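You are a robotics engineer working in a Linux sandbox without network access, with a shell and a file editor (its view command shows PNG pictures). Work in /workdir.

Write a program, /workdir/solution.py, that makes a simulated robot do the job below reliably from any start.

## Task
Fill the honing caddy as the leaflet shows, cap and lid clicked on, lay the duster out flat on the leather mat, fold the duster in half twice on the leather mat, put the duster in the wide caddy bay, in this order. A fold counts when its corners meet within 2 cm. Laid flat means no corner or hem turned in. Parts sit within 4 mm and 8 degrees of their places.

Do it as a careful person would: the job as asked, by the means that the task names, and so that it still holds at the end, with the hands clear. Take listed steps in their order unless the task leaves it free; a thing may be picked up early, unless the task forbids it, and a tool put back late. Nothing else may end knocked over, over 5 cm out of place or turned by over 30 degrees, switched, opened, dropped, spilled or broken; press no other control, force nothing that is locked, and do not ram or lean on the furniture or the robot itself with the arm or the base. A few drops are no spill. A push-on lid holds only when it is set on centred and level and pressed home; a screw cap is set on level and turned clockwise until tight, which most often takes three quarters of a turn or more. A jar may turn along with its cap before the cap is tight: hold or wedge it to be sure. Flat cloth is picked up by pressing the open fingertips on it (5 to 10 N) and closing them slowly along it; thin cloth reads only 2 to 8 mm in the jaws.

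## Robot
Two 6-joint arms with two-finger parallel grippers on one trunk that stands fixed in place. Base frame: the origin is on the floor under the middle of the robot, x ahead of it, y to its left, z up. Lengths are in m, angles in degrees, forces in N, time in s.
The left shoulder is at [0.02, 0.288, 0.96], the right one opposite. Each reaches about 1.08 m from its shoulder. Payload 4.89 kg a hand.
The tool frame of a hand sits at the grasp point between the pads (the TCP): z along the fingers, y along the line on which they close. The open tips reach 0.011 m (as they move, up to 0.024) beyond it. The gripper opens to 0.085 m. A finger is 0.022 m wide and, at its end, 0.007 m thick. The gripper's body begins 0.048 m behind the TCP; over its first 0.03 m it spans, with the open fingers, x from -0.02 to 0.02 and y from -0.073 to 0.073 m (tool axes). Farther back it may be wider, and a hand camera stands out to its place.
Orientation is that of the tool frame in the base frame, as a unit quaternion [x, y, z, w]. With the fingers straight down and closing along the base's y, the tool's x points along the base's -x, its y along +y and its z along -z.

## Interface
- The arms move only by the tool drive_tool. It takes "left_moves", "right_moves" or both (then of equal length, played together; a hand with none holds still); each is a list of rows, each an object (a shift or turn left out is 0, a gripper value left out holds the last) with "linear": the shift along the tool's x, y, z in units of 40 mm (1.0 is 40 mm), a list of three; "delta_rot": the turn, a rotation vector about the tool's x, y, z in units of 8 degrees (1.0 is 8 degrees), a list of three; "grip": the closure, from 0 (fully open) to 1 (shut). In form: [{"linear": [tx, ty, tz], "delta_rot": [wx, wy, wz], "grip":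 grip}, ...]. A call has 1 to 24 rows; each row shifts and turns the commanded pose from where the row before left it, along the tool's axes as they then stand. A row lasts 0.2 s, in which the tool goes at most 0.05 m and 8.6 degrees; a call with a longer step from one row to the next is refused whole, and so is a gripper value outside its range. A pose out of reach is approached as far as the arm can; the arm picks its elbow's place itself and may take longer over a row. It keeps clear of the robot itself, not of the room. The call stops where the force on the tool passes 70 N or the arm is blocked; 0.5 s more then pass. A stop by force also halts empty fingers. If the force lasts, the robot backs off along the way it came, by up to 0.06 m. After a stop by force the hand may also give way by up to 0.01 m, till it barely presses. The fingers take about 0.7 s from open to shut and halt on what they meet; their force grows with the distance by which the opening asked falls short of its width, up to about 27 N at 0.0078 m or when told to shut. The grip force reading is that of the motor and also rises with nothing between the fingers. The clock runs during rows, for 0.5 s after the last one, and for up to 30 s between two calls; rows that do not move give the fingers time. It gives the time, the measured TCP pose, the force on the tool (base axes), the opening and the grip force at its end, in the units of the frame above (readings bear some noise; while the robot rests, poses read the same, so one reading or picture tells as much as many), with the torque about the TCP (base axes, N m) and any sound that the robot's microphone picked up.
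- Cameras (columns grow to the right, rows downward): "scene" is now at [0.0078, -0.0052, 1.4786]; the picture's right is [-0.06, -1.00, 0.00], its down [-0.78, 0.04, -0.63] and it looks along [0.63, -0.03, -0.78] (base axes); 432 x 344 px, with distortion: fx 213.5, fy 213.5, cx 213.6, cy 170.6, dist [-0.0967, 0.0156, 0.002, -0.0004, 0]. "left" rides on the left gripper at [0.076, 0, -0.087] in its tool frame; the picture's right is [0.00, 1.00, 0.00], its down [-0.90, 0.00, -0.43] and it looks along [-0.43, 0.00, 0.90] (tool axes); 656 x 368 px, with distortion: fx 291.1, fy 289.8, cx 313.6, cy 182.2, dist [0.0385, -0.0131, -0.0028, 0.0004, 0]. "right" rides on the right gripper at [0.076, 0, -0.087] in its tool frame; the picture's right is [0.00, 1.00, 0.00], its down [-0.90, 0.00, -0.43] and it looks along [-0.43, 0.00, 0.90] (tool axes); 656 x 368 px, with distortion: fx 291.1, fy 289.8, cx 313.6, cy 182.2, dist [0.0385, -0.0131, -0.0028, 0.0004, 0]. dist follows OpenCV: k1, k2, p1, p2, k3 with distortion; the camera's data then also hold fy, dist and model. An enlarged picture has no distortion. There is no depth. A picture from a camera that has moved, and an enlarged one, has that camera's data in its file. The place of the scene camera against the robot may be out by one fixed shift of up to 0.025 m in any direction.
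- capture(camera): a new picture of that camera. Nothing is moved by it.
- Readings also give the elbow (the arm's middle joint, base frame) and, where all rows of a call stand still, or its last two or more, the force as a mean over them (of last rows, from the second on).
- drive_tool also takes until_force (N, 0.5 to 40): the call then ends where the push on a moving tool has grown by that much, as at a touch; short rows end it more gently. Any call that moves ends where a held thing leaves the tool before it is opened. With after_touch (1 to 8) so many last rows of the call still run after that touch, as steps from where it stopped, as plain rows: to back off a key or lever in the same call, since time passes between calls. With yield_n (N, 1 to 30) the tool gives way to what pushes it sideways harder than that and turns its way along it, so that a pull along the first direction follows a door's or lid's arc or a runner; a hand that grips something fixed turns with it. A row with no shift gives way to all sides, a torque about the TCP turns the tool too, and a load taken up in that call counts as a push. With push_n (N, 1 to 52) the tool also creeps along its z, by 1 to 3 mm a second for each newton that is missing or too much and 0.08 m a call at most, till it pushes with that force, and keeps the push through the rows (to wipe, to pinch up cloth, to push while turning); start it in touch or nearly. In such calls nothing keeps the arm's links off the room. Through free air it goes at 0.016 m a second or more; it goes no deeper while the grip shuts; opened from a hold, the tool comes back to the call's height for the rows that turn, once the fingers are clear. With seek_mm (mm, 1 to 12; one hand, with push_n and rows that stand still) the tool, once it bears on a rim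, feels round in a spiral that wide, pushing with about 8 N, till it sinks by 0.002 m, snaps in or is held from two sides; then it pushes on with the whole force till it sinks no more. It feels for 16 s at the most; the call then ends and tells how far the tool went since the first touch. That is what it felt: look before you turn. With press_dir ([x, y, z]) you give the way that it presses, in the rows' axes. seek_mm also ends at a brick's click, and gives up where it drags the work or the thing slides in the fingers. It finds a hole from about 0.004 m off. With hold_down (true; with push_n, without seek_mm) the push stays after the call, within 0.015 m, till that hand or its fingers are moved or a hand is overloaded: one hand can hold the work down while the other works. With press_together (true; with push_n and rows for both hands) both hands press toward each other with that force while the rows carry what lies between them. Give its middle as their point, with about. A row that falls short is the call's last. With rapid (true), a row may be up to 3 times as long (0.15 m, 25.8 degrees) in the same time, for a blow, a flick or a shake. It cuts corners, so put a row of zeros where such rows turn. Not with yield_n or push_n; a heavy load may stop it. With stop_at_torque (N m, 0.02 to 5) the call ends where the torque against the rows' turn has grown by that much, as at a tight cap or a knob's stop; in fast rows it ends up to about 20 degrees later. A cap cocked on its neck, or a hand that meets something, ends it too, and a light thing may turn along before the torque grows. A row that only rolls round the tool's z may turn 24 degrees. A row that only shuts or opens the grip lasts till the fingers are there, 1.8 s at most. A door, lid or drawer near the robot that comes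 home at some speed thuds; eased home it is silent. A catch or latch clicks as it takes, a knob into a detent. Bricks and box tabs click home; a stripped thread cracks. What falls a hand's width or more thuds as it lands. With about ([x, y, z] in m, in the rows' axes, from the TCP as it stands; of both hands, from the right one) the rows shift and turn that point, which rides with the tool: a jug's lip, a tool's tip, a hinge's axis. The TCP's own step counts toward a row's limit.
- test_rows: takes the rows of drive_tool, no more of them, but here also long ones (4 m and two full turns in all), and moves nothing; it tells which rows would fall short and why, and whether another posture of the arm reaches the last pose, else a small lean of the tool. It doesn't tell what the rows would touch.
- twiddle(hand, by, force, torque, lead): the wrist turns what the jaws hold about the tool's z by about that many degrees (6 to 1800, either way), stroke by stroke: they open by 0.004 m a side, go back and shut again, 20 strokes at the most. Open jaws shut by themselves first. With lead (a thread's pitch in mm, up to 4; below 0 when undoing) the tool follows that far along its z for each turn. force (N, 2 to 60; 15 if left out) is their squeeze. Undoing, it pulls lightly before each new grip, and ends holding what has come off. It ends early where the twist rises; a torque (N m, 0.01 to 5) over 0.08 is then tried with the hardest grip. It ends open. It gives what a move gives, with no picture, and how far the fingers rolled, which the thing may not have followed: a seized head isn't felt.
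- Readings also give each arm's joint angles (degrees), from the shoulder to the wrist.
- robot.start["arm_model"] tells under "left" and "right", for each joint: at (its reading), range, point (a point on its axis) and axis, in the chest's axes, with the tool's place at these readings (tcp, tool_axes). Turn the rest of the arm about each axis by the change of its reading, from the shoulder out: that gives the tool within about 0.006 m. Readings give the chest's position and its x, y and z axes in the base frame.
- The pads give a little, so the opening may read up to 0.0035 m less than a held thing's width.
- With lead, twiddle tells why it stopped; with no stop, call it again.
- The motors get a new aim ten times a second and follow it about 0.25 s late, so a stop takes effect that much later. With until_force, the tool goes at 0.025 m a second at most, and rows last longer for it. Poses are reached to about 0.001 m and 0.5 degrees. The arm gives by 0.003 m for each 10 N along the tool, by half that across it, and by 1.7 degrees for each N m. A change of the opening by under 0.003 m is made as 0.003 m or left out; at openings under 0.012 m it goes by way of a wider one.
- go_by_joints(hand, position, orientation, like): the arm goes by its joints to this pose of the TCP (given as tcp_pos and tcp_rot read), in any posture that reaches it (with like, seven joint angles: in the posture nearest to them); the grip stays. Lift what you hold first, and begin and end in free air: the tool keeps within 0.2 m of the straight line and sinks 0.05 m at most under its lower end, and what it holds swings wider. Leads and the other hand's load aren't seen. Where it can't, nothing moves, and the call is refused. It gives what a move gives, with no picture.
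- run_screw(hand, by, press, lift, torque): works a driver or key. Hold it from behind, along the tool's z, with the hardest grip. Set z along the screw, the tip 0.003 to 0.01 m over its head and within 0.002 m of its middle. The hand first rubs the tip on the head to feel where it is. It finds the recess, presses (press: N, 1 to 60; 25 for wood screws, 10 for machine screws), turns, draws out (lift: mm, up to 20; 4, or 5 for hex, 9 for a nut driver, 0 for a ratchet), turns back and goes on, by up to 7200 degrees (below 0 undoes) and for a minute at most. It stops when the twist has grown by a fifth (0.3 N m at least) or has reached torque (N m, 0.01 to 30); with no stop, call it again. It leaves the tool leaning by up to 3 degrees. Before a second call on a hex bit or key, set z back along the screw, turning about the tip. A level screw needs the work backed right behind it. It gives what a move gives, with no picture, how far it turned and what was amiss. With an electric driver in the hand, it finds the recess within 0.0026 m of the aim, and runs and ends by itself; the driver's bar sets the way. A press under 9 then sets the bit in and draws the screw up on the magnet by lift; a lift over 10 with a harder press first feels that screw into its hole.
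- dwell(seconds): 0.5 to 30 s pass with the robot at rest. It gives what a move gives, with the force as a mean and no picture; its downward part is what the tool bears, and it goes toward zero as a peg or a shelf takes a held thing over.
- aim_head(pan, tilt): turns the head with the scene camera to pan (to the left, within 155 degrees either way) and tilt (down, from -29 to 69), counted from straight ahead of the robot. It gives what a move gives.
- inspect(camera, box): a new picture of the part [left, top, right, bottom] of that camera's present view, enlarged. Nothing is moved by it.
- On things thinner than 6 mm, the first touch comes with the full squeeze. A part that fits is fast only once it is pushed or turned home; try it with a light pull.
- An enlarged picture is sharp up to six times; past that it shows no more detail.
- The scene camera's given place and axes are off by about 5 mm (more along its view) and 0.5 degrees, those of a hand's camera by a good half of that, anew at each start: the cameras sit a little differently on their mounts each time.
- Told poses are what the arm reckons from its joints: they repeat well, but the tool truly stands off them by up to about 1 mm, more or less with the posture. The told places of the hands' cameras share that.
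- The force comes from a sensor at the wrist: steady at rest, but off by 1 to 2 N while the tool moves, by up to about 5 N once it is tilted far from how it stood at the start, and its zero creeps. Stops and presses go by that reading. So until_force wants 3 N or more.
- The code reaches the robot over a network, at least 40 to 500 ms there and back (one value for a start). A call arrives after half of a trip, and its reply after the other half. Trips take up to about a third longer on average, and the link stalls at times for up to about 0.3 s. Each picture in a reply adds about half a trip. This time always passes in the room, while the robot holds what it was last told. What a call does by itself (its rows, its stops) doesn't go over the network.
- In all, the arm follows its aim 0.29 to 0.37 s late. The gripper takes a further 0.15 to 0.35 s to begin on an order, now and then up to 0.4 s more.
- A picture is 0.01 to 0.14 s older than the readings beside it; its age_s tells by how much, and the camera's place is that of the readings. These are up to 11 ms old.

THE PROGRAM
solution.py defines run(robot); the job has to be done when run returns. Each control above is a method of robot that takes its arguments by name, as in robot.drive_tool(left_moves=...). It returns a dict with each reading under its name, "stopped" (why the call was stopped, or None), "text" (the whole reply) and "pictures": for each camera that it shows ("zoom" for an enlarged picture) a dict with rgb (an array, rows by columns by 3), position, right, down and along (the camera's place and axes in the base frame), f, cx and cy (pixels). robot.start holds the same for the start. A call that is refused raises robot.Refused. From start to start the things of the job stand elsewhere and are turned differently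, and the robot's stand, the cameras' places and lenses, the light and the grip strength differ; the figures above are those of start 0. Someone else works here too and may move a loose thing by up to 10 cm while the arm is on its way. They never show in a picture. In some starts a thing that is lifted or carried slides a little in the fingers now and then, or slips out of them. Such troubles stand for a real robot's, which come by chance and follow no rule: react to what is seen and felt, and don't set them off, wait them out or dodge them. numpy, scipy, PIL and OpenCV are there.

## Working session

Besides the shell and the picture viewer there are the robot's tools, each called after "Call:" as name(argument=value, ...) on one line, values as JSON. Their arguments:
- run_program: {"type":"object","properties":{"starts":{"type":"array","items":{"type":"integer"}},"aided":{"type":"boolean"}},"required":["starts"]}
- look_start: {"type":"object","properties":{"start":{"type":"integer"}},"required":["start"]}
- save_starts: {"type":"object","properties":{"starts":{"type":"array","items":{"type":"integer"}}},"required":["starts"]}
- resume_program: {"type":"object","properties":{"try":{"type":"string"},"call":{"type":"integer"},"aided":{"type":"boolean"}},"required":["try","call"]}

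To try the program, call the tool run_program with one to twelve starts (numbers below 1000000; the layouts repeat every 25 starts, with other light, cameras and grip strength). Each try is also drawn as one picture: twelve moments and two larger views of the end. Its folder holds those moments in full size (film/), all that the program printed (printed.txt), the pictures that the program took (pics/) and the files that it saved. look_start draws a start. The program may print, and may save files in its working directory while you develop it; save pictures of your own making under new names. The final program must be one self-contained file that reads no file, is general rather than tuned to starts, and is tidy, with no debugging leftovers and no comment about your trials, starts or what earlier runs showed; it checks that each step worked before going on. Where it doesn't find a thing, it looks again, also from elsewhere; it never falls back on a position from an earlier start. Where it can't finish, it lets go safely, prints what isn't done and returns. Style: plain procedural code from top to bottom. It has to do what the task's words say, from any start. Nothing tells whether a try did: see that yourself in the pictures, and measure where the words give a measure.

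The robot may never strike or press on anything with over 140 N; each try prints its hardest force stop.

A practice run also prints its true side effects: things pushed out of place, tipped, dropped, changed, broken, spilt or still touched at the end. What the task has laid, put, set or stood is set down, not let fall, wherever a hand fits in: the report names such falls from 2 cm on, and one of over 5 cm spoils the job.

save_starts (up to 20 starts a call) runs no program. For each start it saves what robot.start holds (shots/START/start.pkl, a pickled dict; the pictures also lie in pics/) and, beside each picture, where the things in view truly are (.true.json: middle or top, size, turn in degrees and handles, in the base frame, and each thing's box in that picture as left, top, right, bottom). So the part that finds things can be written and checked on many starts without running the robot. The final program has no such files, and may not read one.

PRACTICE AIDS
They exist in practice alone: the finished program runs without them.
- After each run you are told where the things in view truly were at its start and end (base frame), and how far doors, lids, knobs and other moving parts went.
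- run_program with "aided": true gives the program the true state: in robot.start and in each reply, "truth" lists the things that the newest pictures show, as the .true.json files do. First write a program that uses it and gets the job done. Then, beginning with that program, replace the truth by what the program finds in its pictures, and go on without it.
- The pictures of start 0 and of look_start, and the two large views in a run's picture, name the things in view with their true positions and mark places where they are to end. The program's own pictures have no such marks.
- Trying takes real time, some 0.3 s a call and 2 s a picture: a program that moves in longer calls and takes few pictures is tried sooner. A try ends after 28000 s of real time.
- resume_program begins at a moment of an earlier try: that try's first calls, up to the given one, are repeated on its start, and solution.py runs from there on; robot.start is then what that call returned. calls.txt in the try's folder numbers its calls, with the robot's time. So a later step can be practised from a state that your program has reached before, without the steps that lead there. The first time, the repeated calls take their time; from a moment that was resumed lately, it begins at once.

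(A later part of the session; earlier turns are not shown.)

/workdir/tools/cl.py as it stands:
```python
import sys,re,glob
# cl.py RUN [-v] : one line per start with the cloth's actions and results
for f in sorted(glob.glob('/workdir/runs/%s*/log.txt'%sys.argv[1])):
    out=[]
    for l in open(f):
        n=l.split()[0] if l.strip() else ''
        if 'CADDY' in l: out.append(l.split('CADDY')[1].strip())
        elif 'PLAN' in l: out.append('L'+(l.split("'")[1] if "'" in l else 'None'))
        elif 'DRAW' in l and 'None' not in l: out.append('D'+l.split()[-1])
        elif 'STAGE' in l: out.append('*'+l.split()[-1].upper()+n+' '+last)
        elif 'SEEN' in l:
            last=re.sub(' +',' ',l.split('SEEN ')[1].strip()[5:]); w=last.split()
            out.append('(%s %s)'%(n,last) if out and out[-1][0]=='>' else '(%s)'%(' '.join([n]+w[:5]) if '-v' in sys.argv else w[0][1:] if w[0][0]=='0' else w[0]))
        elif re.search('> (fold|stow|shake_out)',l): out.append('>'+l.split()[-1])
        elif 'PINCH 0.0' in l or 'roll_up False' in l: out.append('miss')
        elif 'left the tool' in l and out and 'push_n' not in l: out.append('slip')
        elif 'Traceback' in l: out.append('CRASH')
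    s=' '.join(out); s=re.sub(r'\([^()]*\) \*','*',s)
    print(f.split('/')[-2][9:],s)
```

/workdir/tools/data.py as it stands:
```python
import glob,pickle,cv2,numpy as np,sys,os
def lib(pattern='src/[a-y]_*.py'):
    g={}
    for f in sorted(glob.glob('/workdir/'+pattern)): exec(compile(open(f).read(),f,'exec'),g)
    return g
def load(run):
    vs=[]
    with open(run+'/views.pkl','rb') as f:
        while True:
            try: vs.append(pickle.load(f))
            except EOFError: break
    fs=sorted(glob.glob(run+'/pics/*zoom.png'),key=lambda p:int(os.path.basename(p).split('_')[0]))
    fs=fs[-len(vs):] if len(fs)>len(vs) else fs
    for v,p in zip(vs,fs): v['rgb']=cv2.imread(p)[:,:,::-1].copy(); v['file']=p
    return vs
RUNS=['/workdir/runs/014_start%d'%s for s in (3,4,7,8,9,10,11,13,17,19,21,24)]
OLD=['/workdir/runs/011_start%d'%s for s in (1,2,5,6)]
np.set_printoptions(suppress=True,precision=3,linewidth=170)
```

Call:
run_program(starts=[202,205,209,210,212,213,215,218,221,222,223,227], aided=true)

```text
start 202: the program ran to its end; ended at 823 s after 402 calls; force stops 0; side effects: none; picture: runs/064_start202/film.png
truly, at the start (base frame, m): honing caddy middle [0.893, -0.218, 0.755], turned 134.0 degrees; coarse bench stone middle [0.785, -0.323, 0.761], turned -52.0 degrees; coarse slip stone middle [0.838, -0.469, 0.746], turned 0.0 degrees; medium bench stone middle [0.552, -0.223, 0.761], turned -42.0 degrees; medium slip stone middle [0.759, -0.384, 0.746], turned 0.0 degrees; fine bench stone middle [0.711, -0.392, 0.761], turned -48.0 degrees; fine slip stone middle [0.647, -0.116, 0.746], turned 45.0 degrees; brass wire brush middle [0.976, -0.434, 0.746], turned -125.0 degrees; honing oil bottle middle [1.073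, -0.441, 0.79], turned 107.0 degrees; polishing paste pot middle [1.023, -0.535, 0.764], turned -127.0 degrees; nozzle cap middle [0.58, -0.086, 0.754], turned 7.0 degrees; paste pot lid middle [0.683, -0.234, 0.746], turned -64.0 degrees; duster middle [0.473, -0.036, 0.758], its own corners [[0.577, -0.062, 0.754], [0.516, -0.1, 0.75], [0.368, 0.012, 0.741], [0.538, 0.022, 0.741]], 35% lying open; leather mat top [0.686, 0.127, 0.743], turned -45.0 degrees; wide caddy bay top [0.944, -0.271, 0.748], turned 134.0 degrees
truly, at the end (base frame, m): honing caddy middle [0.893, -0.218, 0.755], turned 134.0 degrees; coarse bench stone middle [0.841, -0.132, 0.769], turned -46.0 degrees; coarse slip stone middle [0.851, -0.199, 0.785], turned 44.0 degrees; medium bench stone middle [0.864, -0.111, 0.769], turned -46.0 degrees; medium slip stone middle [0.824, -0.174, 0.785], turned 44.0 degrees; fine bench stone middle [0.885, -0.089, 0.769], turned -46.0 degrees; fine slip stone middle [0.799, -0.147, 0.785], turned 44.0 degrees; brass wire brush middle [0.774, -0.121, 0.802], turned -45.0 degrees; honing oil bottle middle [0.802, -0.228, 0.798], turned 155.0 degrees; polishing paste pot middle [0.751, -0.176, 0.772], turned -97.0 degrees; nozzle cap middle [0.802, -0.228, 0.842], turned 56.0 degrees; paste pot lid middle [0.751, -0.176, 0.795], turned -82.0 degrees; duster middle [0.942, -0.264, 0.755], its own corners [[1.012, -0.264, 0.753], [1.011, -0.261, 0.753], [1.029, -0.259, 0.749], [1.023, -0.252, 0.749]], 26% lying open; leather mat top [0.686, 0.127, 0.743], turned -45.0 degrees; wide caddy bay top [0.944, -0.271, 0.748], turned 134.0 degrees
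Done.
calls 402 real 2242 cpu 38

start 205: the program ran to its end; ended at 965 s after 489 calls; force stops 0; side effects: none; picture: runs/064_start205/film.png
truly, at the start (base frame, m): honing caddy middle [0.891, -0.177, 0.755], turned -45.0 degrees; coarse bench stone middle [0.6, -0.198, 0.761], turned -45.0 degrees; coarse slip stone middle [0.853, -0.433, 0.746], turned -135.0 degrees; medium bench stone middle [0.735, -0.227, 0.761], turned -35.0 degrees; medium slip stone middle [0.747, -0.297, 0.746], turned -135.0 degrees; fine bench stone middle [0.855, -0.341, 0.761], turned 148.0 degrees; fine slip stone middle [0.667, -0.216, 0.746], turned 0.0 degrees; brass wire brush middle [0.987, -0.439, 0.746], turned -137.0 degrees; honing oil bottle middle [1.122, -0.276, 0.79], turned 79.0 degrees; polishing paste pot middle [1.053, -0.34, 0.764], turned 85.0 degrees; nozzle cap middle [0.64, -0.042, 0.754], turned 143.0 degrees; paste pot lid middle [0.579, -0.082, 0.746], turned 148.0 degrees; duster middle [0.474, 0.017, 0.757], its own corners [[0.582, -0.002, 0.752], [0.532, -0.042, 0.741], [0.353, 0.046, 0.741], [0.514, 0.104, 0.741]], 35% lying open; leather mat top [0.721, 0.162, 0.743], turned -45.0 degrees; wide caddy bay top [0.839, -0.125, 0.748], turned -45.0 degrees
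truly, at the end (base frame, m): honing caddy middle [0.87, -0.193, 0.755], turned -56.0 degrees; coarse bench stone middle [0.904, -0.287, 0.769], turned -56.0 degrees; coarse slip stone middle [0.907, -0.218, 0.785], turned -57.0 degrees; medium bench stone middle [0.879, -0.304, 0.769], turned -56.0 degrees; medium slip stone middle [0.927, -0.249, 0.785], turned -56.0 degrees; fine bench stone middle [0.851, -0.321, 0.769], turned 124.0 degrees; fine slip stone middle [0.948, -0.28, 0.785], turned -55.0 degrees; brass wire brush middle [0.969, -0.31, 0.802], turned 34.0 degrees; honing oil bottle middle [0.961, -0.201, 0.798], turned -161.0 degrees; polishing paste pot middle [1.002, -0.261, 0.772], turned 92.0 degrees; nozzle cap middle [0.961, -0.201, 0.842], turned 122.0 degrees; paste pot lid middle [1.002, -0.261, 0.795], turned -133.0 degrees; duster middle [0.821, -0.132, 0.751], its own corners [[0.854, -0.056, 0.75], [0.851, -0.061, 0.752], [0.857, -0.064, 0.749], [0.853, -0.059, 0.749]], 27% lying open; leather mat top [0.721, 0.162, 0.743], turned -45.0 degrees; wide caddy bay top [0.829, -0.132, 0.748], turned -56.0 degrees
Done.
calls 489 real 2344 cpu 41

start 209: the program ran to its end; ended at 737 s after 414 calls; force stops 3, the hardest at 74 N; side effects: none; picture: runs/064_start209/film.png
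truly, at the start (base frame, m): honing caddy middle [0.888, -0.176, 0.755], turned -44.0 degrees; coarse bench stone middle [0.791, -0.298, 0.761], turned -46.0 degrees; coarse slip stone middle [0.889, -0.381, 0.746], turned 0.0 degrees; medium bench stone middle [0.698, -0.178, 0.761], turned -51.0 degrees; medium slip stone middle [0.765, -0.32, 0.746], turned 0.0 degrees; fine bench stone middle [0.833, -0.446, 0.761], turned -52.0 degrees; fine slip stone middle [0.624, -0.195, 0.746], turned 0.0 degrees; brass wire brush middle [1.023, -0.418, 0.746], turned -139.0 degrees; honing oil bottle middle [1.13, -0.387, 0.79], turned 33.0 degrees; polishing paste pot middle [1.067, -0.471, 0.764], turned -175.0 degrees; nozzle cap middle [0.634, -0.04, 0.754], turned -16.0 degrees; paste pot lid middle [0.607, -0.096, 0.746], turned -143.0 degrees; duster middle [0.466, 0.028, 0.755], its own corners [[0.573, 0.006, 0.75], [0.531, -0.033, 0.743], [0.359, 0.069, 0.741], [0.514, 0.134, 0.741]], 43% lying open; leather mat top [0.721, 0.163, 0.743], turned -45.0 degrees; wide caddy bay top [0.836, -0.125, 0.748], turned -44.0 degrees
truly, at the end (base frame, m): honing caddy middle [0.867, -0.193, 0.755], turned -56.0 degrees; coarse bench stone middle [0.902, -0.287, 0.769], turned -56.0 degrees; coarse slip stone middle [0.905, -0.218, 0.785], turned -56.0 degrees; medium bench stone middle [0.876, -0.303, 0.769], turned -56.0 degrees; medium slip stone middle [0.926, -0.248, 0.785], turned -56.0 degrees; fine bench stone middle [0.849, -0.321, 0.769], turned -56.0 degrees; fine slip stone middle [0.947, -0.279, 0.785], turned -55.0 degrees; brass wire brush middle [0.967, -0.309, 0.802], turned 34.0 degrees; honing oil bottle middle [0.958, -0.199, 0.798], turned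 1.0 degrees; polishing paste pot middle [1.0, -0.26, 0.772], turned -153.0 degrees; nozzle cap middle [0.958, -0.199, 0.842], turned -33.0 degrees; paste pot lid middle [1.0, -0.26, 0.795], turned -114.0 degrees; duster middle [0.816, -0.135, 0.752], its own corners [[0.827, -0.053, 0.751], [0.832, -0.055, 0.751], [0.85, -0.07, 0.749], [0.839, -0.056, 0.75]], 27% lying open; leather mat top [0.721, 0.163, 0.743], turned -45.0 degrees; wide caddy bay top [0.826, -0.132, 0.748], turned -56.0 degrees
Done.
calls 414 real 1738 cpu 48

start 210: the program ran to its end; ended at 827 s after 464 calls; force stops 0; side effects: none; picture: runs/064_start210/film.png
truly, at the start (base frame, m): honing caddy middle [0.912, -0.152, 0.755], turned -48.0 degrees; coarse bench stone middle [0.754, -0.349, 0.761], turned 136.0 degrees; coarse slip stone middle [0.862, -0.406, 0.746], turned 0.0 degrees; medium bench stone middle [0.694, -0.152, 0.761], turned -38.0 degrees; medium slip stone middle [0.746, -0.277, 0.746], turned -135.0 degrees; fine bench stone middle [0.85, -0.306, 0.761], turned -54.0 degrees; fine slip stone middle [0.648, -0.177, 0.746], turned -135.0 degrees; brass wire brush middle [0.972, -0.424, 0.746], turned -128.0 degrees; honing oil bottle middle [1.111, -0.344, 0.79], turned -124.0 degrees; polishing paste pot middle [0.997, -0.515, 0.764], turned -168.0 degrees; nozzle cap middle [0.691, -0.227, 0.754], turned 119.0 degrees; paste pot lid middle [0.605, -0.086, 0.746], turned 0.0 degrees; duster middle [0.47, 0.04, 0.755], its own corners [[0.567, -0.025, 0.754], [0.504, -0.042, 0.75], [0.339, 0.075, 0.741], [0.518, 0.16, 0.744]], 47% lying open; leather mat top [0.721, 0.162, 0.743], turned -45.0 degrees; wide caddy bay top [0.863,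 -0.097, 0.748], turned -48.0 degrees
truly, at the end (base frame, m): honing caddy middle [0.88, -0.175, 0.755], turned -64.0 degrees; coarse bench stone middle [0.9, -0.273, 0.769], turned 116.0 degrees; coarse slip stone middle [0.913, -0.205, 0.785], turned -64.0 degrees; medium bench stone middle [0.873, -0.287, 0.769], turned -64.0 degrees; medium slip stone middle [0.93, -0.239, 0.785], turned 27.0 degrees; fine bench stone middle [0.843, -0.299, 0.769], turned -64.0 degrees; fine slip stone middle [0.945, -0.272, 0.785], turned 26.0 degrees; brass wire brush middle [0.962, -0.305, 0.802], turned 26.0 degrees; honing oil bottle middle [0.969, -0.195, 0.798], turned -105.0 degrees; polishing paste pot middle [1.001, -0.261, 0.772], turned -138.0 degrees; nozzle cap middle [0.969, -0.195, 0.842], turned 121.0 degrees; paste pot lid middle [1.001, -0.261, 0.795], turned -6.0 degrees; duster middle [0.835, -0.104, 0.752], its own corners [[0.866, -0.032, 0.75], [0.861, -0.032, 0.751], [0.871, -0.033, 0.749], [0.867, -0.03, 0.749]], 26% lying open; leather mat top [0.721, 0.162, 0.743], turned -45.0 degrees; wide caddy bay top [0.848, -0.109, 0.748], turned -64.0 degrees
Done.
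calls 464 real 2096 cpu 43

start 212: the program ran to its end; ended at 671 s after 368 calls; force stops 0; side effects: none; picture: runs/064_start212/film.png
truly, at the start (base frame, m): honing caddy middle [0.808, -0.246, 0.755], turned -43.0 degrees; coarse bench stone middle [0.536, -0.167, 0.761], turned 134.0 degrees; coarse slip stone middle [0.742, -0.39, 0.746], turned -135.0 degrees; medium bench stone middle [0.614, -0.256, 0.761], turned -42.0 degrees; medium slip stone middle [0.705, -0.419, 0.746], turned 0.0 degrees; fine bench stone middle [0.984, -0.519, 0.761], turned -104.0 degrees; fine slip stone middle [0.589, -0.313, 0.746], turned 0.0 degrees; brass wire brush middle [0.876, -0.518, 0.746], turned -149.0 degrees; honing oil bottle middle [0.932, -0.598, 0.79], turned -168.0 degrees; polishing paste pot middle [1.092, -0.37, 0.764], turned 76.0 degrees; nozzle cap middle [0.552, -0.098, 0.754], turned -91.0 degrees; paste pot lid middle [0.498, -0.204, 0.746], turned -36.0 degrees; duster middle [0.397, -0.06, 0.755], its own corners [[0.501, -0.1, 0.747], [0.452, -0.127, 0.745], [0.266, -0.019, 0.741], [0.458, 0.005, 0.741]], 38% lying open; leather mat top [0.651, 0.092, 0.743], turned -45.0 degrees; wide caddy bay top [0.754, -0.196, 0.748], turned -43.0 degrees
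truly, at the end (base frame, m): honing caddy middle [0.808, -0.246, 0.755], turned -43.0 degrees; coarse bench stone middle [0.864, -0.329, 0.769], turned 137.0 degrees; coarse slip stone middle [0.85, -0.261, 0.785], turned -43.0 degrees; medium bench stone middle [0.842, -0.352, 0.769], turned -43.0 degrees; medium slip stone middle [0.877, -0.286, 0.785], turned -43.0 degrees; fine bench stone middle [0.822, -0.375, 0.769], turned -43.0 degrees; fine slip stone middle [0.905, -0.312, 0.785], turned -43.0 degrees; brass wire brush middle [0.932, -0.336, 0.802], turned 48.0 degrees; honing oil bottle middle [0.899, -0.231, 0.798], turned -102.0 degrees; polishing paste pot middle [0.952, -0.281, 0.772], turned -5.0 degrees; nozzle cap middle [0.899, -0.231, 0.842], turned -80.0 degrees; paste pot lid middle [0.952, -0.281, 0.795], turned -4.0 degrees; duster middle [0.746, -0.192, 0.752], its own corners [[0.761, -0.112, 0.75], [0.756, -0.116, 0.754], [0.764, -0.115, 0.749], [0.762, -0.114, 0.749]], 26% lying open; leather mat top [0.651, 0.092, 0.743], turned -45.0 degrees; wide caddy bay top [0.754, -0.196, 0.748], turned -43.0 degrees
Done.
calls 368 real 1759 cpu 39

start 213: the program ran to its end; ended at 831 s after 409 calls; force stops 0; side effects: none; picture: runs/064_start213/film.png
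truly, at the start (base frame, m): honing caddy middle [0.832, -0.305, 0.755], turned -46.0 degrees; coarse bench stone middle [0.728, -0.407, 0.761], turned -35.0 degrees; coarse slip stone middle [0.78, -0.553, 0.746], turned 0.0 degrees; medium bench stone middle [0.619, -0.315, 0.761], turned -62.0 degrees; medium slip stone middle [0.697, -0.487, 0.746], turned -135.0 degrees; fine bench stone middle [0.929, -0.658, 0.761], turned 23.0 degrees; fine slip stone middle [0.592, -0.369, 0.746], turned 0.0 degrees; brass wire brush middle [0.856, -0.596, 0.746], turned -150.0 degrees; honing oil bottle middle [1.01, -0.445, 0.79], turned 79.0 degrees; polishing paste pot middle [1.114, -0.439, 0.764], turned 141.0 degrees; nozzle cap middle [0.544, -0.188, 0.754], turned -105.0 degrees; paste pot lid middle [0.472, -0.234, 0.746], turned -147.0 degrees; duster middle [0.411, -0.122, 0.756], its own corners [[0.515, -0.157, 0.741], [0.457, -0.202, 0.744], [0.289, -0.079, 0.741], [0.465, -0.052, 0.741]], 37% lying open; leather mat top [0.651, 0.021, 0.743], turned -45.0 degrees; wide caddy bay top [0.781, -0.252, 0.748], turned -46.0 degrees
truly, at the end (base frame, m): honing caddy middle [0.832, -0.305, 0.755], turned -46.0 degrees; coarse bench stone middle [0.882, -0.392, 0.769], turned -46.0 degrees; coarse slip stone middle [0.874, -0.323, 0.785], turned -46.0 degrees; medium bench stone middle [0.86, -0.413, 0.769], turned -45.0 degrees; medium slip stone middle [0.899, -0.35, 0.785], turned -46.0 degrees; fine bench stone middle [0.838, -0.435, 0.769], turned -46.0 degrees; fine slip stone middle [0.925, -0.377, 0.785], turned -45.0 degrees; brass wire brush middle [0.95, -0.402, 0.802], turned 44.0 degrees; honing oil bottle middle [0.922, -0.296, 0.798],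 turned 138.0 degrees; nozzle cap middle [0.922, -0.296, 0.842], turned -89.0 degrees; paste pot lid middle [0.973, -0.348, 0.795], turned 147.0 degrees; duster middle [0.582, 0.015, 0.751], its own corners [[0.514, -0.088, 0.752], [0.554, 0.023, 0.754], [0.589, 0.159, 0.753], [0.712, -0.016, 0.757]], 56% lying open; leather mat top [0.651, 0.021, 0.743], turned -45.0 degrees; wide caddy bay top [0.781, -0.252, 0.748], turned -46.0 degrees
Not done: duster laid flat, duster folded once, duster folded twice, duster put in the bay.
calls 409 real 2666 cpu 39

start 215: the program ran to its end; ended at 746 s after 418 calls; force stops 1, the hardest at 70 N; side effects: none; picture: runs/064_start215/film.png
truly, at the start (base frame, m): honing caddy middle [0.826, -0.239, 0.755], turned -48.0 degrees; coarse bench stone middle [0.544, -0.221, 0.761], turned -140.0 degrees; coarse slip stone middle [0.766, -0.404, 0.746], turned -172.0 degrees; medium bench stone middle [0.657, -0.287, 0.761], turned -41.0 degrees; medium slip stone middle [0.665, -0.381, 0.746], turned 0.0 degrees; fine bench stone middle [1.016, -0.404, 0.761], turned 35.0 degrees; fine slip stone middle [0.57, -0.307, 0.746], turned -135.0 degrees; brass wire brush middle [0.883, -0.503, 0.746], turned -129.0 degrees; honing oil bottle middle [0.929, -0.613, 0.79], turned 21.0 degrees; polishing paste pot middle [1.086, -0.454, 0.764], turned -102.0 degrees; nozzle cap middle [0.506, -0.2, 0.754], turned 114.0 degrees; paste pot lid middle [0.575, -0.121, 0.746], turned 41.0 degrees; duster middle [0.405, -0.056, 0.753], its own corners [[0.515, -0.086, 0.752], [0.456, -0.127, 0.741], [0.302, -0.011, 0.741], [0.431, 0.073, 0.741]], 47% lying open; leather mat top [0.651, 0.092, 0.743],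 turned -45.0 degrees; wide caddy bay top [0.777, -0.184, 0.748], turned -48.0 degrees
truly, at the end (base frame, m): honing caddy middle [0.826, -0.239, 0.755], turned -48.0 degrees; coarse bench stone middle [0.872, -0.327, 0.769], turned 132.0 degrees; coarse slip stone middle [0.866, -0.258, 0.785], turned -48.0 degrees; medium bench stone middle [0.85, -0.348, 0.769], turned -48.0 degrees; medium slip stone middle [0.891, -0.287, 0.785], turned -48.0 degrees; fine bench stone middle [0.826, -0.368, 0.769], turned -48.0 degrees; fine slip stone middle [0.916, -0.314, 0.785], turned -48.0 degrees; brass wire brush middle [0.941, -0.341, 0.802], turned 42.0 degrees; honing oil bottle middle [0.916, -0.233, 0.798], turned 85.0 degrees; polishing paste pot middle [0.967, -0.288, 0.772], turned -173.0 degrees; nozzle cap middle [0.916, -0.233, 0.842], turned 121.0 degrees; paste pot lid middle [0.967, -0.288, 0.795], turned 59.0 degrees; duster middle [0.763, -0.183, 0.751], its own corners [[0.771, -0.106, 0.75], [0.775, -0.107, 0.751], [0.783, -0.106, 0.749], [0.778, -0.102, 0.749]], 26% lying open; leather mat top [0.651, 0.092, 0.743], turned -45.0 degrees; wide caddy bay top [0.777, -0.184, 0.748], turned -48.0 degrees
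Done.
calls 418 real 2050 cpu 40

start 218: the program ran to its end; ended at 820 s after 434 calls; force stops 0; side effects: none; picture: runs/064_start218/film.png
truly, at the start (base frame, m): honing caddy middle [0.856, -0.212, 0.755], turned -45.0 degrees; coarse bench stone middle [0.763, -0.329, 0.761], turned 123.0 degrees; coarse slip stone middle [0.824, -0.475, 0.746], turned 0.0 degrees; medium bench stone middle [0.68, -0.24, 0.761], turned -56.0 degrees; medium slip stone middle [0.708, -0.357, 0.746], turned 0.0 degrees; fine bench stone middle [1.047, -0.471, 0.761], turned -115.0 degrees; fine slip stone middle [0.578, -0.224, 0.746], turned -135.0 degrees; brass wire brush middle [0.917, -0.509, 0.746], turned -134.0 degrees; honing oil bottle middle [1.004, -0.412, 0.79], turned 52.0 degrees; polishing paste pot middle [0.84, -0.4, 0.764], turned -144.0 degrees; nozzle cap middle [0.528, -0.098, 0.754], turned 30.0 degrees; paste pot lid middle [0.609, -0.118, 0.746], turned 40.0 degrees; duster middle [0.436, -0.021, 0.756], its own corners [[0.541, -0.039, 0.744], [0.492, -0.069, 0.745], [0.296, -0.003, 0.741], [0.5, 0.065, 0.741]], 40% lying open; leather mat top [0.686, 0.127, 0.743], turned -45.0 degrees; wide caddy bay top [0.804, -0.16, 0.748], turned -45.0 degrees
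truly, at the end (base frame, m): honing caddy middle [0.856, -0.212, 0.755], turned -45.0 degrees; coarse bench stone middle [0.907, -0.298, 0.769], turned 135.0 degrees; coarse slip stone middle [0.897, -0.229, 0.785], turned -45.0 degrees; medium bench stone middle [0.884, -0.32, 0.769], turned -45.0 degrees; medium slip stone middle [0.923, -0.256, 0.785], turned -45.0 degrees; fine bench stone middle [0.863, -0.342, 0.769], turned 135.0 degrees; fine slip stone middle [0.949, -0.282, 0.785], turned -45.0 degrees; brass wire brush middle [0.975, -0.308, 0.802], turned 45.0 degrees; honing oil bottle middle [0.945, -0.202, 0.798], turned 95.0 degrees; polishing paste pot middle [0.998, -0.253, 0.772], turned -101.0 degrees; nozzle cap middle [0.945, -0.202, 0.842], turned -63.0 degrees; paste pot lid middle [0.998, -0.253, 0.795], turned 80.0 degrees; duster middle [0.794, -0.158, 0.751], its own corners [[0.808, -0.079, 0.752], [0.807, -0.081, 0.749], [0.807, -0.079, 0.75], [0.807, -0.078, 0.751]], 26% lying open; leather mat top [0.686, 0.127, 0.743], turned -45.0 degrees; wide caddy bay top [0.804, -0.16, 0.748], turned -45.0 degrees
Done.
calls 434 real 2006 cpu 36

start 221: the program ran to its end; ended at 867 s after 464 calls; force stops 0; side effects: none; picture: runs/064_start221/film.png
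truly, at the start (base frame, m): honing caddy middle [0.913, -0.161, 0.755], turned -49.0 degrees; coarse bench stone middle [0.823, -0.306, 0.761], turned -58.0 degrees; coarse slip stone middle [0.905, -0.4, 0.746], turned 27.0 degrees; medium bench stone middle [0.69, -0.165, 0.761], turned 136.0 degrees; medium slip stone middle [0.735, -0.291, 0.746], turned 0.0 degrees; fine bench stone middle [0.913, -0.501, 0.761], turned -42.0 degrees; fine slip stone middle [0.661, -0.23, 0.746], turned 0.0 degrees; brass wire brush middle [0.963, -0.44, 0.746], turned -127.0 degrees; honing oil bottle middle [1.136, -0.364, 0.79], turned 115.0 degrees; polishing paste pot middle [1.067, -0.464, 0.764], turned 77.0 degrees; nozzle cap middle [0.444, -0.045, 0.754], turned 63.0 degrees; paste pot lid middle [0.619, -0.1, 0.746], turned 143.0 degrees; duster middle [0.48, 0.039, 0.753], its own corners [[0.59, 0.007, 0.756], [0.534, -0.037, 0.743], [0.37, 0.089, 0.742], [0.54, 0.102, 0.741]], 39% lying open; leather mat top [0.721, 0.163, 0.743], turned -45.0 degrees; wide caddy bay top [0.865, -0.106, 0.748], turned -49.0 degrees
truly, at the end (base frame, m): honing caddy middle [0.881, -0.185, 0.755], turned -65.0 degrees; coarse bench stone middle [0.9, -0.282, 0.769], turned -65.0 degrees; coarse slip stone middle [0.914, -0.216, 0.785], turned -65.0 degrees; medium bench stone middle [0.873, -0.296, 0.769], turned 116.0 degrees; medium slip stone middle [0.931, -0.249, 0.785], turned 25.0 degrees; fine bench stone middle [0.844, -0.309, 0.769], turned -65.0 degrees; fine slip stone middle [0.946, -0.282, 0.785], turned 26.0 degrees; brass wire brush middle [0.962, -0.315, 0.802], turned 26.0 degrees; honing oil bottle middle [0.97, -0.206, 0.798], turned 126.0 degrees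; paste pot lid middle [1.002, -0.272, 0.795], turned 162.0 degrees; duster middle [0.732, 0.126, 0.75], its own corners [[0.571, 0.113, 0.744], [0.741, 0.272, 0.747], [0.889, 0.11, 0.744], [0.721, 0.019, 0.744]], 68% lying open; leather mat top [0.721, 0.163, 0.743], turned -45.0 degrees; wide caddy bay top [0.85, -0.118, 0.748], turned -65.0 degrees
Not done: duster laid flat, duster folded once, duster folded twice, duster put in the bay.
calls 464 real 2640 cpu 46

start 222: the program ran to its end; ended at 619 s after 375 calls; force stops 0; side effects: none; picture: runs/064_start222/film.png
truly, at the start (base frame, m): honing caddy middle [0.846, -0.213, 0.755], turned -44.0 degrees; coarse bench stone middle [0.766, -0.35, 0.761], turned -44.0 degrees; coarse slip stone middle [0.842, -0.447, 0.746], turned 0.0 degrees; medium bench stone middle [0.666, -0.223, 0.761], turned -44.0 degrees; medium slip stone middle [0.693, -0.32, 0.746], turned -135.0 degrees; fine bench stone middle [0.72, -0.392, 0.761], turned 136.0 degrees; fine slip stone middle [0.605, -0.259, 0.746], turned 45.0 degrees; brass wire brush middle [0.974, -0.481, 0.746], turned -132.0 degrees; honing oil bottle middle [1.122, -0.404, 0.79], turned -95.0 degrees; polishing paste pot middle [1.045, -0.34, 0.764], turned -26.0 degrees; nozzle cap middle [0.612, -0.128, 0.754], turned 59.0 degrees; paste pot lid middle [0.569, -0.162, 0.746], turned -42.0 degrees; duster middle [0.439, 0.0, 0.754], its own corners [[0.549, -0.026, 0.754], [0.486, -0.068, 0.741], [0.297, 0.005, 0.747], [0.471, 0.101, 0.741]], 43% lying open; leather mat top [0.686, 0.127, 0.743], turned -45.0 degrees; wide caddy bay top [0.793, -0.162, 0.748], turned -44.0 degrees
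truly, at the end (base frame, m): honing caddy middle [0.846, -0.213, 0.755], turned -44.0 degrees; coarse bench stone middle [0.899, -0.297, 0.769], turned -44.0 degrees; coarse slip stone middle [0.888, -0.229, 0.785], turned -44.0 degrees; medium bench stone middle [0.877, -0.32, 0.769], turned -44.0 degrees; medium slip stone middle [0.914, -0.255, 0.785], turned -44.0 degrees; fine bench stone middle [0.855, -0.342, 0.769], turned 136.0 degrees; fine slip stone middle [0.941, -0.281, 0.785], turned -44.0 degrees; brass wire brush middle [0.967, -0.307, 0.802], turned 45.0 degrees; honing oil bottle middle [0.936, -0.201, 0.798], turned -157.0 degrees; polishing paste pot middle [0.989, -0.252, 0.772], turned 29.0 degrees; nozzle cap middle [0.936, -0.201, 0.842], turned 53.0 degrees; paste pot lid middle [0.989, -0.252, 0.795], turned 0.0 degrees; duster middle [0.783, -0.167, 0.751], its own corners [[0.795, -0.089, 0.75], [0.788, -0.088, 0.756], [0.788, -0.092, 0.755], [0.795, -0.089, 0.749]], 26% lying open; leather mat top [0.686, 0.127, 0.743], turned -45.0 degrees; wide caddy bay top [0.793, -0.162, 0.748], turned -44.0 degrees
Done.
calls 375 real 1544 cpu 33

start 223: the program ran to its end; ended at 787 s after 409 calls; force stops 0; side effects: none; picture: runs/064_start223/film.png
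truly, at the start (base frame, m): honing caddy middle [0.825, -0.251, 0.755], turned -43.0 degrees; coarse bench stone middle [0.723, -0.366, 0.761], turned -49.0 degrees; coarse slip stone middle [0.766, -0.487, 0.746], turned -135.0 degrees; medium bench stone middle [0.596, -0.226, 0.761], turned -48.0 degrees; medium slip stone middle [0.661, -0.379, 0.746], turned 0.0 degrees; fine bench stone middle [0.808, -0.452, 0.761], turned -48.0 degrees; fine slip stone middle [0.57, -0.275, 0.746], turned 45.0 degrees; brass wire brush middle [0.972, -0.431, 0.746], turned -161.0 degrees; honing oil bottle middle [0.987, -0.519, 0.79], turned -117.0 degrees; polishing paste pot middle [1.118, -0.367, 0.764], turned -46.0 degrees; nozzle cap middle [0.52, -0.038, 0.754], turned 50.0 degrees; paste pot lid middle [0.474, -0.188, 0.746], turned -103.0 degrees; duster middle [0.405, -0.051, 0.756], its own corners [[0.507, -0.086, 0.755], [0.459, -0.119, 0.742], [0.304, 0.009, 0.741], [0.465, 0.022, 0.741]], 38% lying open; leather mat top [0.651, 0.092, 0.743], turned -45.0 degrees; wide caddy bay top [0.772, -0.201, 0.748], turned -43.0 degrees
truly, at the end (base frame, m): honing caddy middle [0.825, -0.251, 0.755], turned -43.0 degrees; coarse bench stone middle [0.88, -0.335, 0.769], turned -43.0 degrees; coarse slip stone middle [0.868, -0.268, 0.785], turned -43.0 degrees; medium bench stone middle [0.858, -0.358, 0.769], turned -43.0 degrees; medium slip stone middle [0.895, -0.293, 0.785], turned -43.0 degrees; fine bench stone middle [0.837, -0.38, 0.769], turned -43.0 degrees; fine slip stone middle [0.922, -0.319, 0.785], turned -43.0 degrees; brass wire brush middle [0.948, -0.343, 0.802], turned 47.0 degrees; honing oil bottle middle [0.915, -0.239, 0.798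], turned -55.0 degrees; polishing paste pot middle [0.969, -0.289, 0.772], turned -125.0 degrees; nozzle cap middle [0.915, -0.239, 0.842], turned -97.0 degrees; paste pot lid middle [0.969, -0.289, 0.795], turned -49.0 degrees; duster middle [0.76, -0.209, 0.751], its own corners [[0.765, -0.13, 0.75], [0.759, -0.124, 0.751], [0.763, -0.126, 0.751], [0.768, -0.134, 0.749]], 26% lying open; leather mat top [0.651, 0.092, 0.743], turned -45.0 degrees; wide caddy bay top [0.772, -0.201, 0.748], turned -43.0 degrees
Done.
calls 409 real 1822 cpu 36

start 227: the program ran to its end; ended at 725 s after 393 calls; force stops 0; side effects: none; picture: runs/064_start227/film.png
truly, at the start (base frame, m): honing caddy middle [0.893, -0.218, 0.755], turned 134.0 degrees; coarse bench stone middle [0.785, -0.323, 0.761], turned -52.0 degrees; coarse slip stone middle [0.838, -0.469, 0.746], turned 0.0 degrees; medium bench stone middle [0.552, -0.223, 0.761], turned -42.0 degrees; medium slip stone middle [0.759, -0.384, 0.746], turned 0.0 degrees; fine bench stone middle [0.711, -0.392, 0.761], turned -48.0 degrees; fine slip stone middle [0.647, -0.116, 0.746], turned 45.0 degrees; brass wire brush middle [0.976, -0.434, 0.746], turned -125.0 degrees; honing oil bottle middle [1.073, -0.441, 0.79], turned 107.0 degrees; polishing paste pot middle [1.023, -0.535, 0.764], turned -127.0 degrees; nozzle cap middle [0.58, -0.086, 0.754], turned 7.0 degrees; paste pot lid middle [0.683, -0.234, 0.746], turned -64.0 degrees; duster middle [0.473, -0.036, 0.758], its own corners [[0.577, -0.062, 0.754], [0.516, -0.1, 0.75], [0.368, 0.012, 0.741], [0.538, 0.022, 0.741]], 35% lying open; leather mat top [0.686, 0.127, 0.743], turned -45.0 degrees; wide caddy bay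 top [0.944, -0.271, 0.748], turned 134.0 degrees
truly, at the end (base frame, m): honing caddy middle [0.893, -0.218, 0.755], turned 134.0 degrees; coarse bench stone middle [0.842, -0.132, 0.769], turned -46.0 degrees; coarse slip stone middle [0.851, -0.2, 0.785], turned 45.0 degrees; medium bench stone middle [0.864, -0.11, 0.769], turned -46.0 degrees; medium slip stone middle [0.826, -0.173, 0.785], turned 45.0 degrees; fine bench stone middle [0.887, -0.089, 0.769], turned -46.0 degrees; fine slip stone middle [0.799, -0.147, 0.785], turned 44.0 degrees; brass wire brush middle [0.773, -0.121, 0.802], turned -46.0 degrees; honing oil bottle middle [0.802, -0.227, 0.798], turned 157.0 degrees; polishing paste pot middle [0.751, -0.176, 0.772], turned -101.0 degrees; nozzle cap middle [0.802, -0.227, 0.842], turned 58.0 degrees; paste pot lid middle [0.751, -0.176, 0.795], turned -92.0 degrees; duster middle [0.946, -0.259, 0.751], its own corners [[1.022, -0.259, 0.75], [1.022, -0.258, 0.759], [1.026, -0.271, 0.749], [1.028, -0.266, 0.749]], 26% lying open; leather mat top [0.686, 0.127, 0.743], turned -45.0 degrees; wide caddy bay top [0.944, -0.271, 0.748], turned 134.0 degrees
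Done.
calls 393 real 1690 cpu 33
```

```bash
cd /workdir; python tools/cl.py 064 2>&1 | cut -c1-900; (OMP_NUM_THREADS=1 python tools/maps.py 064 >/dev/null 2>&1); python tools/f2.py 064
```

```text
202 True real 599 (.30) L+1 (.49) L-1 (.81) D-v85 (.86) L+1 (.84) D-u126 (1.00) D+u46 *FLAT#320 1.01 244/7 245/3 246/6 246/4 XY [241 242 248 244 343 346] 3D 346 >fold_once *ONCE#339 0.51 122/6 245/8 122/8 248/7 XY [ 1 245 4 242 245 241] 3D 245 >fold_again (#365 0.25 124/2 118/8 125/7 124/4 XY [11 14 4 9 13 11] 3D 14) *TWICE#374 0.25 124/2 123/3 120/6 124/4 XY [ 6 7 4 7 10 6] 3D 10 >stow *BAY#401 0.24 119/9 118/4 121/8 112/4 XY [ 3 18 9 16 18 15] 3D 18
205 True real 730 (.32) L-1 (.54) L+1 (.81) D-u116 (.98) D-v60 (.99) D+u107 (1.02) D+v70 (1.03) D-u33 (1.03) DS304:8 (1.00) D+v45 (1.00) DS202:8 *FLAT#405 1.01 243/4 245/5 241/7 250/6 XY [244 241 244 244 340 348] 3D 347 >fold_once *ONCE#427 0.51 122/3 247/5 122/5 246/4 XY [ 1 245 2 246 245 246] 3D 246 >fold_again slip (.27) *TWICE#463 0.26 123/4 130/4 120/4 121/8 XY [14 5 5 4 9 9] 3D 13 >stow *BAY#488 0.26 124/5 123/4 120/5 126/3 XY [6 7 6 3 8 3] 3D 8
209 True real 729 (.39) L+1 (.84) D-u113 (.99) D+u93 *FLAT#315 1.02 243/5 246/6 246/3 247/3 XY [246 244 246 246 348 345] 3D 348 >fold_once *ONCE#337 0.51 122/3 247/5 123/3 246/4 XY [ 4 245 4 245 249 241] 3D 248 >fold_again slip (.26) (.25) *TWICE#388 0.24 118/1 119/14 121/5 119/5 XY [12 8 1 19 20 7] 3D 20 >stow *BAY#413 0.26 117/3 122/7 124/13 127/7 XY [ 5 23 18 12 29 7] 3D 28
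210 True real 601 (.44) L+1 (.59) L-1 (.63) L+1 (.78) D+v95 (.88) D-u89 (.99) D+u72 (1.01) DS307:7 *FLAT#380 1.02 245/2 245/3 244/4 247/4 XY [242 247 243 243 343 347] 3D 347 >fold_once *ONCE#402 0.49 114/5 248/7 118/6 245/16 XY [ 2 247 3 244 245 245] 3D 246 >fold_again (#428 0.26 119/7 130/9 127/8 127/14 XY [16 9 5 6 11 13] 3D 16) *TWICE#438 0.25 119/4 127/5 120/8 124/7 XY [ 8 3 5 6 11 4] 3D 10 >stow slip *BAY#463 0.25 121/4 120/4 118/6 124/5 XY [ 5 10 5 2 5 6] 3D 10
212 True real 563 (.32) L+1 (.61) L-1 (.94) D+u34 (1.02) D+v26 (1.02) DS309:6 *FLAT#289 1.02 245/5 245/3 243/3 249/5 XY [243 246 244 246 344 348] 3D 348 >fold_once *ONCE#307 0.49 113/11 248/7 119/3 243/12 XY [ 2 247 3 246 249 244] 3D 248 >fold_again (#333 0.26 122/5 130/6 122/5 119/4 XY [14 9 4 7 10 8] 3D 13) *TWICE#342 0.26 120/5 130/6 121/4 119/4 XY [10 10 4 7 10 7] 3D 10 >stow slip *BAY#367 0.25 121/6 118/5 120/9 128/6 XY [6 8 2 2 4 6] 3D 9
213 True real 580 (.35) L-1 (.29) >shake_out miss (.29) L-1 (.31) L+1 (.39) L-1 (.44) L+1 (.46) L-1 (.54)
215 True real 530 (.44) L+1 (.60) L-1 (.87) L+1 (.81) D-u92 (.98) D-v60 (.99) (.99) D+u101 (1.02) D+v82 (1.03) DS306:6 *FLAT#338 1.02 246/4 244/3 244/4 249/4 XY [246 247 246 244 346 349] 3D 348 >fold_once *ONCE#357 0.51 122/2 247/6 122/3 246/6 XY [ 1 247 8 240 247 240] 3D 246 >fold_again slip (.26) *TWICE#392 0.26 122/3 128/5 121/10 122/7 XY [17 8 4 10 14 10] 3D 17 >stow *BAY#417 0.26 123/3 122/2 122/4 124/6 XY [ 4 8 6 8 12 6] 3D 12
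218 True real 620 (.37) L+1 (.42) L+1 (.83) D-u114 (.98) D+u78 (1.00) DS289:9 (1.01) D-v57 (1.02) D+v63 *FLAT#363 1.03 244/6 250/4 249/3 246/7 XY [243 243 244 246 349 341] 3D 348 >fold_once *ONCE#382 0.52 121/1 253/4 124/3 246/4 XY [243 5 244 4 248 239] 3D 247 >fold_again *TWICE#408 0.26 123/3 126/5 123/6 119/2 XY [2 3 2 4 2 5] 3D 6 >stow *BAY#433 0.26 121/8 122/2 122/6 130/5 XY [2 2 1 1 1 3] 3D 3
221 True real 634 (.36) L-1 (.35) L+1 miss (.33) L+1 (.41) L+1 (.41) L+1 (.42) L+1 (.57) L-1 (.65) L+1 (.67)
222 True real 557 (.40) L-1 (.82) D+u99 (.95) D+v60 (.99) D-v8 (.99) (1.00) D-u44 *FLAT#304 1.02 245/4 247/3 244/7 245/6 XY [244 243 242 236 347 336] 3D 346 >fold_once *ONCE#323 0.51 122/2 245/3 123/4 246/3 XY [246 2 245 2 247 245] 3D 246 >fold_again *TWICE#349 0.25 122/3 127/9 121/4 115/4 XY [10 6 9 0 9 10] 3D 13 >stow *BAY#374 0.26 118/3 124/3 124/6 123/4 XY [7 4 8 0 8 7] 3D 9
223 True real 510 (.34) L-1 (.54) L+1 (.81) D+v102 (.98) D-v79 (1.00) D+v46 (1.01) D+u20 (1.01) D-v59 (1.01) DS306:7 *FLAT#326 1.01 243/3 244/5 243/4 245/5 XY [245 243 241 241 349 337] 3D 348 >fold_once *ONCE#348 0.51 120/3 251/5 124/3 243/4 XY [248 4 246 2 248 245] 3D 248 >fold_again slip (.26) *TWICE#383 0.25 123/4 123/3 118/4 121/5 XY [3 3 3 4 2 6] 3D 7 >stow *BAY#408 0.26 119/8 121/4 122/7 127/5 XY [ 8 4 9 5 4 14] 3D 13
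227 True real 523 (.31) L+1 (.54) L-1 (.89) D+u65 (1.01) D+v34 (1.00) D-u54 (1.01) DS304:8 *FLAT#317 1.00 247/5 240/7 239/4 246/6 XY [240 242 243 240 335 347] 3D 347 >fold_once *ONCE#339 0.50 120/5 247/9 120/5 242/10 XY [ 4 243 3 243 240 246] 3D 246 >fold_again slip *TWICE#365 0.26 125/4 121/4 122/4 123/3 XY [10 8 3 10 7 7] 3D 11 >stow *BAY#392 0.25 122/5 113/12 127/5 125/2 XY [ 1 14 5 9 13 10] 3D 16
064_start202 #320
   F1 [2,4,-1]       [1,1,0]       
   fold_a roll   [54,122,5]       [2,4,-1]       [-1,-240,6]    [-2,-240,7]    max 244
   fold_a roll   [54,122,5]       [2,4,-1]       [0,-240,6]     [-2,-240,7]    max 244
   fold_a seen   [54,122,5]       [2,4,-1]       [3,-10,-1]     [-6,-6,1]      max 14
   fold_a seen   [52,125,5]       [4,1,-1]       [2,-6,0]       [-4,-5,1]      max 10
   stow   roll   [52,126,4]       [4,0,0]        [2,-1,1]       [-4,0,1]       max 8
   stow   roll   [52,126,4]       [4,0,0]        [2,-2,1]       [-4,0,1]       max 8
   stow   held   [50,134,4]       [4,-5,0]       [0,-7,1]       [-6,0,1]       max 11
   stow   near   [510,28,11]      [10,-1,0]      [-4,-8,18]     [-4,-8,16]     max 23
   stow   down   [506,-28,10]     [10,0,-1]      [-1,-17,3]     [0,-18,2]      max 20
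   stow   seen   [506,-27,9]      [9,-1,0]       [-2,-15,4]     [0,-16,4]      max 18
064_start205 #405
   F1 [2,-2,-5]      [-1,0,-2]     
   fold_a roll   [56,120,9]       [2,-2,-5]      [-3,-246,-5]   [-2,-243,-4]   max 246
   fold_a roll   [56,120,9]       [2,-2,-5]      [-3,-246,-5]   [-2,-243,-4]   max 246
   fold_a seen   [55,123,4]       [3,-5,0]       [7,-21,3]      [-1,3,3]       max 25
   fold_a seen   [55,123,4]       [3,-5,0]       [2,-10,3]      [0,4,2]        max 14
   stow   roll   [56,125,4]       [2,-7,0]       [2,4,1]        [1,15,0]       max 22
   stow   roll   [56,125,4]       [2,-7,0]       [4,7,1]        [2,17,0]       max 24
   stow   held   [57,126,4]       [1,-7,0]       [3,6,1]        [2,15,0]       max 22
   stow   near   [91,18,4]        [4,-5,0]       [4,-4,2]       [2,4,0]        max 9
   stow   down   [250,-63,9]      [6,-1,0]       [0,-3,3]       [-2,4,1]       max 9
   stow   seen   [249,-62,9]      [6,-1,0]       [0,-3,3]       [-1,3,1]       max 8
064_start209 #315
   F1 [-2,3,-5]      [2,5,-1]      
   fold_a roll   [56,119,9]       [-2,2,-5]      [-2,-242,-2]   [13,-238,-5]   max 244
   fold_a roll   [56,119,9]       [-2,2,-5]      [-2,-242,-2]   [13,-238,-5]   max 244
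   fold_a seen   [54,120,5]       [0,0,-1]       [5,-7,-1]      [-7,8,2]       max 19
   fold_a seen   [53,121,5]       [1,-1,-1]      [1,1,1]        [-11,15,2]     max 20
   fold_a seen   [54,121,6]       [0,-1,-2]      [-4,7,-1]      [-12,15,1]     max 20
   stow   roll   [52,130,5]       [2,-10,-1]     [-5,10,0]      [-12,18,0]     max 31
   stow   roll   [52,131,5]       [2,-11,-1]     [-5,12,0]      [-12,18,-1]    max 32
   stow   held   [51,133,4]       [3,-10,0]      [-4,8,0]       [-11,15,1]     max 28
   stow   near   [84,17,4]        [7,-8,0]       [-7,5,0]       [-16,6,1]      max 26
   stow   down   [236,-71,10]     [18,-2,-1]     [-5,-4,1]      [-10,-6,1]     max 28
   stow   seen   [236,-71,10]     [18,-2,-1]     [-5,-4,1]      [-10,-6,1]     max 28
064_start210 #380
   F1 [3,1,-2]       [2,-1,0]      
   fold_a roll   [55,122,6]       [3,1,-2]       [0,-245,4]     [0,-243,4]     max 246
   fold_a roll   [55,122,6]       [3,1,-2]       [-1,-245,4]    [0,-243,4]     max 246
   fold_a seen   [52,126,4]       [6,-3,0]       [6,-12,0]      [-5,0,2]       max 16
   fold_a seen   [52,126,4]       [6,-3,0]       [3,-4,0]       [-5,0,0]       max 11
   stow   roll   [53,128,4]       [5,-5,0]       [-1,9,0]       [-3,11,0]      max 17
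   stow   roll   [53,129,4]       [5,-6,0]       [0,10,0]       [-2,11,0]      max 18
   stow   held   [54,131,4]       [4,-7,0]       [-2,10,0]      [-2,11,0]      max 18
   stow   near   [67,65,4]        [5,-2,0]       [1,0,0]        [0,0,0]        max 5
   stow   down   [239,-32,8]      [5,1,0]        [-3,-5,2]      [1,-2,2]       max 10
   stow   seen   [239,-32,8]      [5,1,0]        [-3,-5,2]      [1,-2,2]       max 10
064_start212 #289
   F1 [2,3,-1]       [1,3,-5]      
   fold_a roll   [55,118,5]       [2,3,-1]       [0,-243,0]     [21,-234,4]    max 246
   fold_a roll   [54,119,5]       [3,2,-1]       [1,-244,0]     [25,-232,4]    max 246
   fold_a seen   [54,120,5]       [3,-1,-1]      [-2,-8,2]      [-4,6,2]       max 14
   fold_a seen   [54,120,5]       [3,-1,-1]      [-6,-4,2]      [-4,6,1]       max 10
   stow   roll   [54,122,4]       [3,-3,0]       [-6,12,2]      [-2,16,0]      max 19
   stow   roll   [54,124,4]       [4,-6,0]       [-4,13,2]      [0,16,0]       max 22
   stow   held   [54,124,4]       [3,-5,0]       [-5,14,2]      [0,16,0]       max 21
   stow   near   [86,-9,4]        [4,0,0]        [-2,0,5]       [1,4,1]        max 7
   stow   down   [225,-67,9]      [2,3,0]        [-2,-5,5]      [-1,2,1]       max 10
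   stow   seen   [224,-66,9]      [2,1,0]        [-3,-6,5]      [-2,1,1]       max 9
064_start215 #338
   F1 [4,8,-1]       [-2,0,-2]     
   fold_a roll   [54,114,5]       [4,8,-1]       [0,-239,1]     [2,-237,2]     max 247
   fold_a roll   [54,114,5]       [4,8,-1]       [-1,-239,1]    [3,-236,2]     max 247
   fold_a seen   [54,123,4]       [4,-1,0]       [7,-24,0]      [-10,3,3]      max 32
   fold_a seen   [54,124,4]       [4,-2,0]       [2,-10,2]      [-9,3,2]       max 17
   stow   roll   [54,124,4]       [4,-2,0]       [0,-5,2]       [-8,5,2]       max 14
   stow   roll   [54,125,4]       [4,-3,0]       [0,-3,2]       [-9,6,1]       max 15
   stow   held   [54,131,4]       [4,-8,1]       [-3,-2,1]      [-10,7,0]      max 20
   stow   near   [71,25,4]        [6,-3,0]       [1,-5,2]       [-8,-3,1]      max 14
   stow   down   [227,-46,9]      [7,1,0]        [2,-5,2]       [-2,-7,1]      max 12
   stow   seen   [227,-46,9]      [7,1,0]        [2,-5,2]       [-2,-7,1]      max 12
064_start218 #363
   F1 [-2,-5,-9]     [2,-3,-3]     
   fold_a roll   [55,125,13]      [-3,-6,-9]     [2,-248,-9]    [0,-243,-6]    max 248
   fold_a roll   [55,125,13]      [-3,-6,-9]     [2,-248,-9]    [0,-243,-7]    max 248
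   fold_a seen   [54,124,7]       [1,-3,-3]      [-1,-3,1]      [-2,1,1]       max 6
   stow   roll   [54,124,5]       [1,-3,-1]      [-5,17,0]      [-1,10,-1]     max 20
   stow   roll   [54,126,5]       [1,-5,-1]      [-5,16,-1]     [-1,10,-1]     max 21
   stow   held   [54,130,5]       [1,-8,-1]      [-5,14,0]      [-1,10,-1]     max 22
   stow   near   [73,12,4]        [2,-4,0]       [-1,0,2]       [1,0,1]        max 5
   stow   down   [232,-58,10]     [2,-2,-1]      [1,0,2]        [0,1,1]        max 4
   stow   seen   [232,-58,10]     [2,-2,-1]      [1,0,2]        [0,0,1]        max 3
064_start222 #304
   F1 [2,-1,0]       [2,-1,0]      
   fold_a roll   [56,122,4]       [2,-1,0]       [1,-247,0]     [-1,-244,0]    max 247
   fold_a roll   [56,122,4]       [2,-1,0]       [1,-247,0]     [-1,-244,0]    max 247
   fold_a seen   [58,121,4]       [0,0,0]        [-8,-3,4]      [-9,3,8]       max 12
   stow   roll   [57,121,4]       [1,0,0]        [-11,3,4]      [-8,7,8]       max 13
   stow   roll   [57,121,4]       [1,0,0]        [-12,5,4]      [-7,8,8]       max 14
   stow   held   [57,121,4]       [1,0,0]        [-13,8,4]      [-8,10,6]      max 16
   stow   near   [84,-10,4]       [0,0,0]        [-10,-2,6]     [-10,3,6]      max 12
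   stow   down   [231,-74,10]     [0,-2,-2]      [-5,-9,4]      [-7,-5,6]      max 11
   stow   seen   [230,-75,10]     [0,0,-2]       [-3,-7,4]      [-6,-4,6]      max 10
064_start223 #326
   F1 [0,-2,-5]      [3,0,-1]      
   fold_a roll   [53,130,11]      [1,-6,-7]      [2,-252,-7]    [17,-239,-7]   max 252
   fold_a roll   [52,131,11]      [2,-7,-7]      [3,-253,-7]    [19,-241,-7]   max 253
   fold_a seen   [55,127,6]       [0,-3,-2]      [3,-9,1]       [-3,0,3]       max 11
   fold_a seen   [54,127,6]       [1,-3,-2]      [-1,-1,3]      [-2,2,3]       max 7
   stow   roll   [54,127,4]       [1,-3,0]       [-4,11,3]      [-3,9,2]       max 15
   stow   roll   [54,127,4]       [1,-3,0]       [-5,13,2]      [-3,9,2]       max 17
   stow   held   [54,127,4]       [1,-3,0]       [-5,13,2]      [-3,9,2]       max 17
   stow   near   [88,-8,4]        [3,-3,0]       [-10,7,2]      [-8,7,2]       max 16
   stow   down   [237,-73,10]     [5,-1,-1]      [-4,1,1]       [-9,0,1]       max 14
   stow   seen   [237,-73,10]     [5,-1,-1]      [-4,1,1]       [-9,0,1]       max 14
064_start227 #317
   F1 [-1,-3,0]      [3,-3,-3]     
   fold_a roll   [55,122,4]       [-1,-3,0]      [-1,-246,0]    [5,-239,5]     max 246
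   fold_a roll   [55,122,4]       [-1,-3,0]      [-1,-246,0]    [6,-239,5]     max 246
   fold_a seen   [57,118,4]       [-3,1,0]       [-2,-7,8]      [-10,0,2]      max 12
   stow   roll   [58,118,4]       [-4,1,0]       [-5,-5,8]      [-10,0,1]      max 10
   stow   roll   [58,118,4]       [-4,1,0]       [-5,-3,8]      [-10,0,1]      max 10
   stow   held   [58,118,4]       [-3,2,0]       [-7,-2,11]     [-10,2,2]      max 13
   stow   near   [514,32,22]      [1,-22,1]      [-10,7,12]     [-9,4,4]       max 32
   stow   down   [517,-36,9]      [3,-4,0]       [-10,2,10]     [-7,1,1]       max 17
   stow   seen   [518,-35,9]      [2,-5,0]       [-10,2,10]     [-9,1,1]       max 17
```

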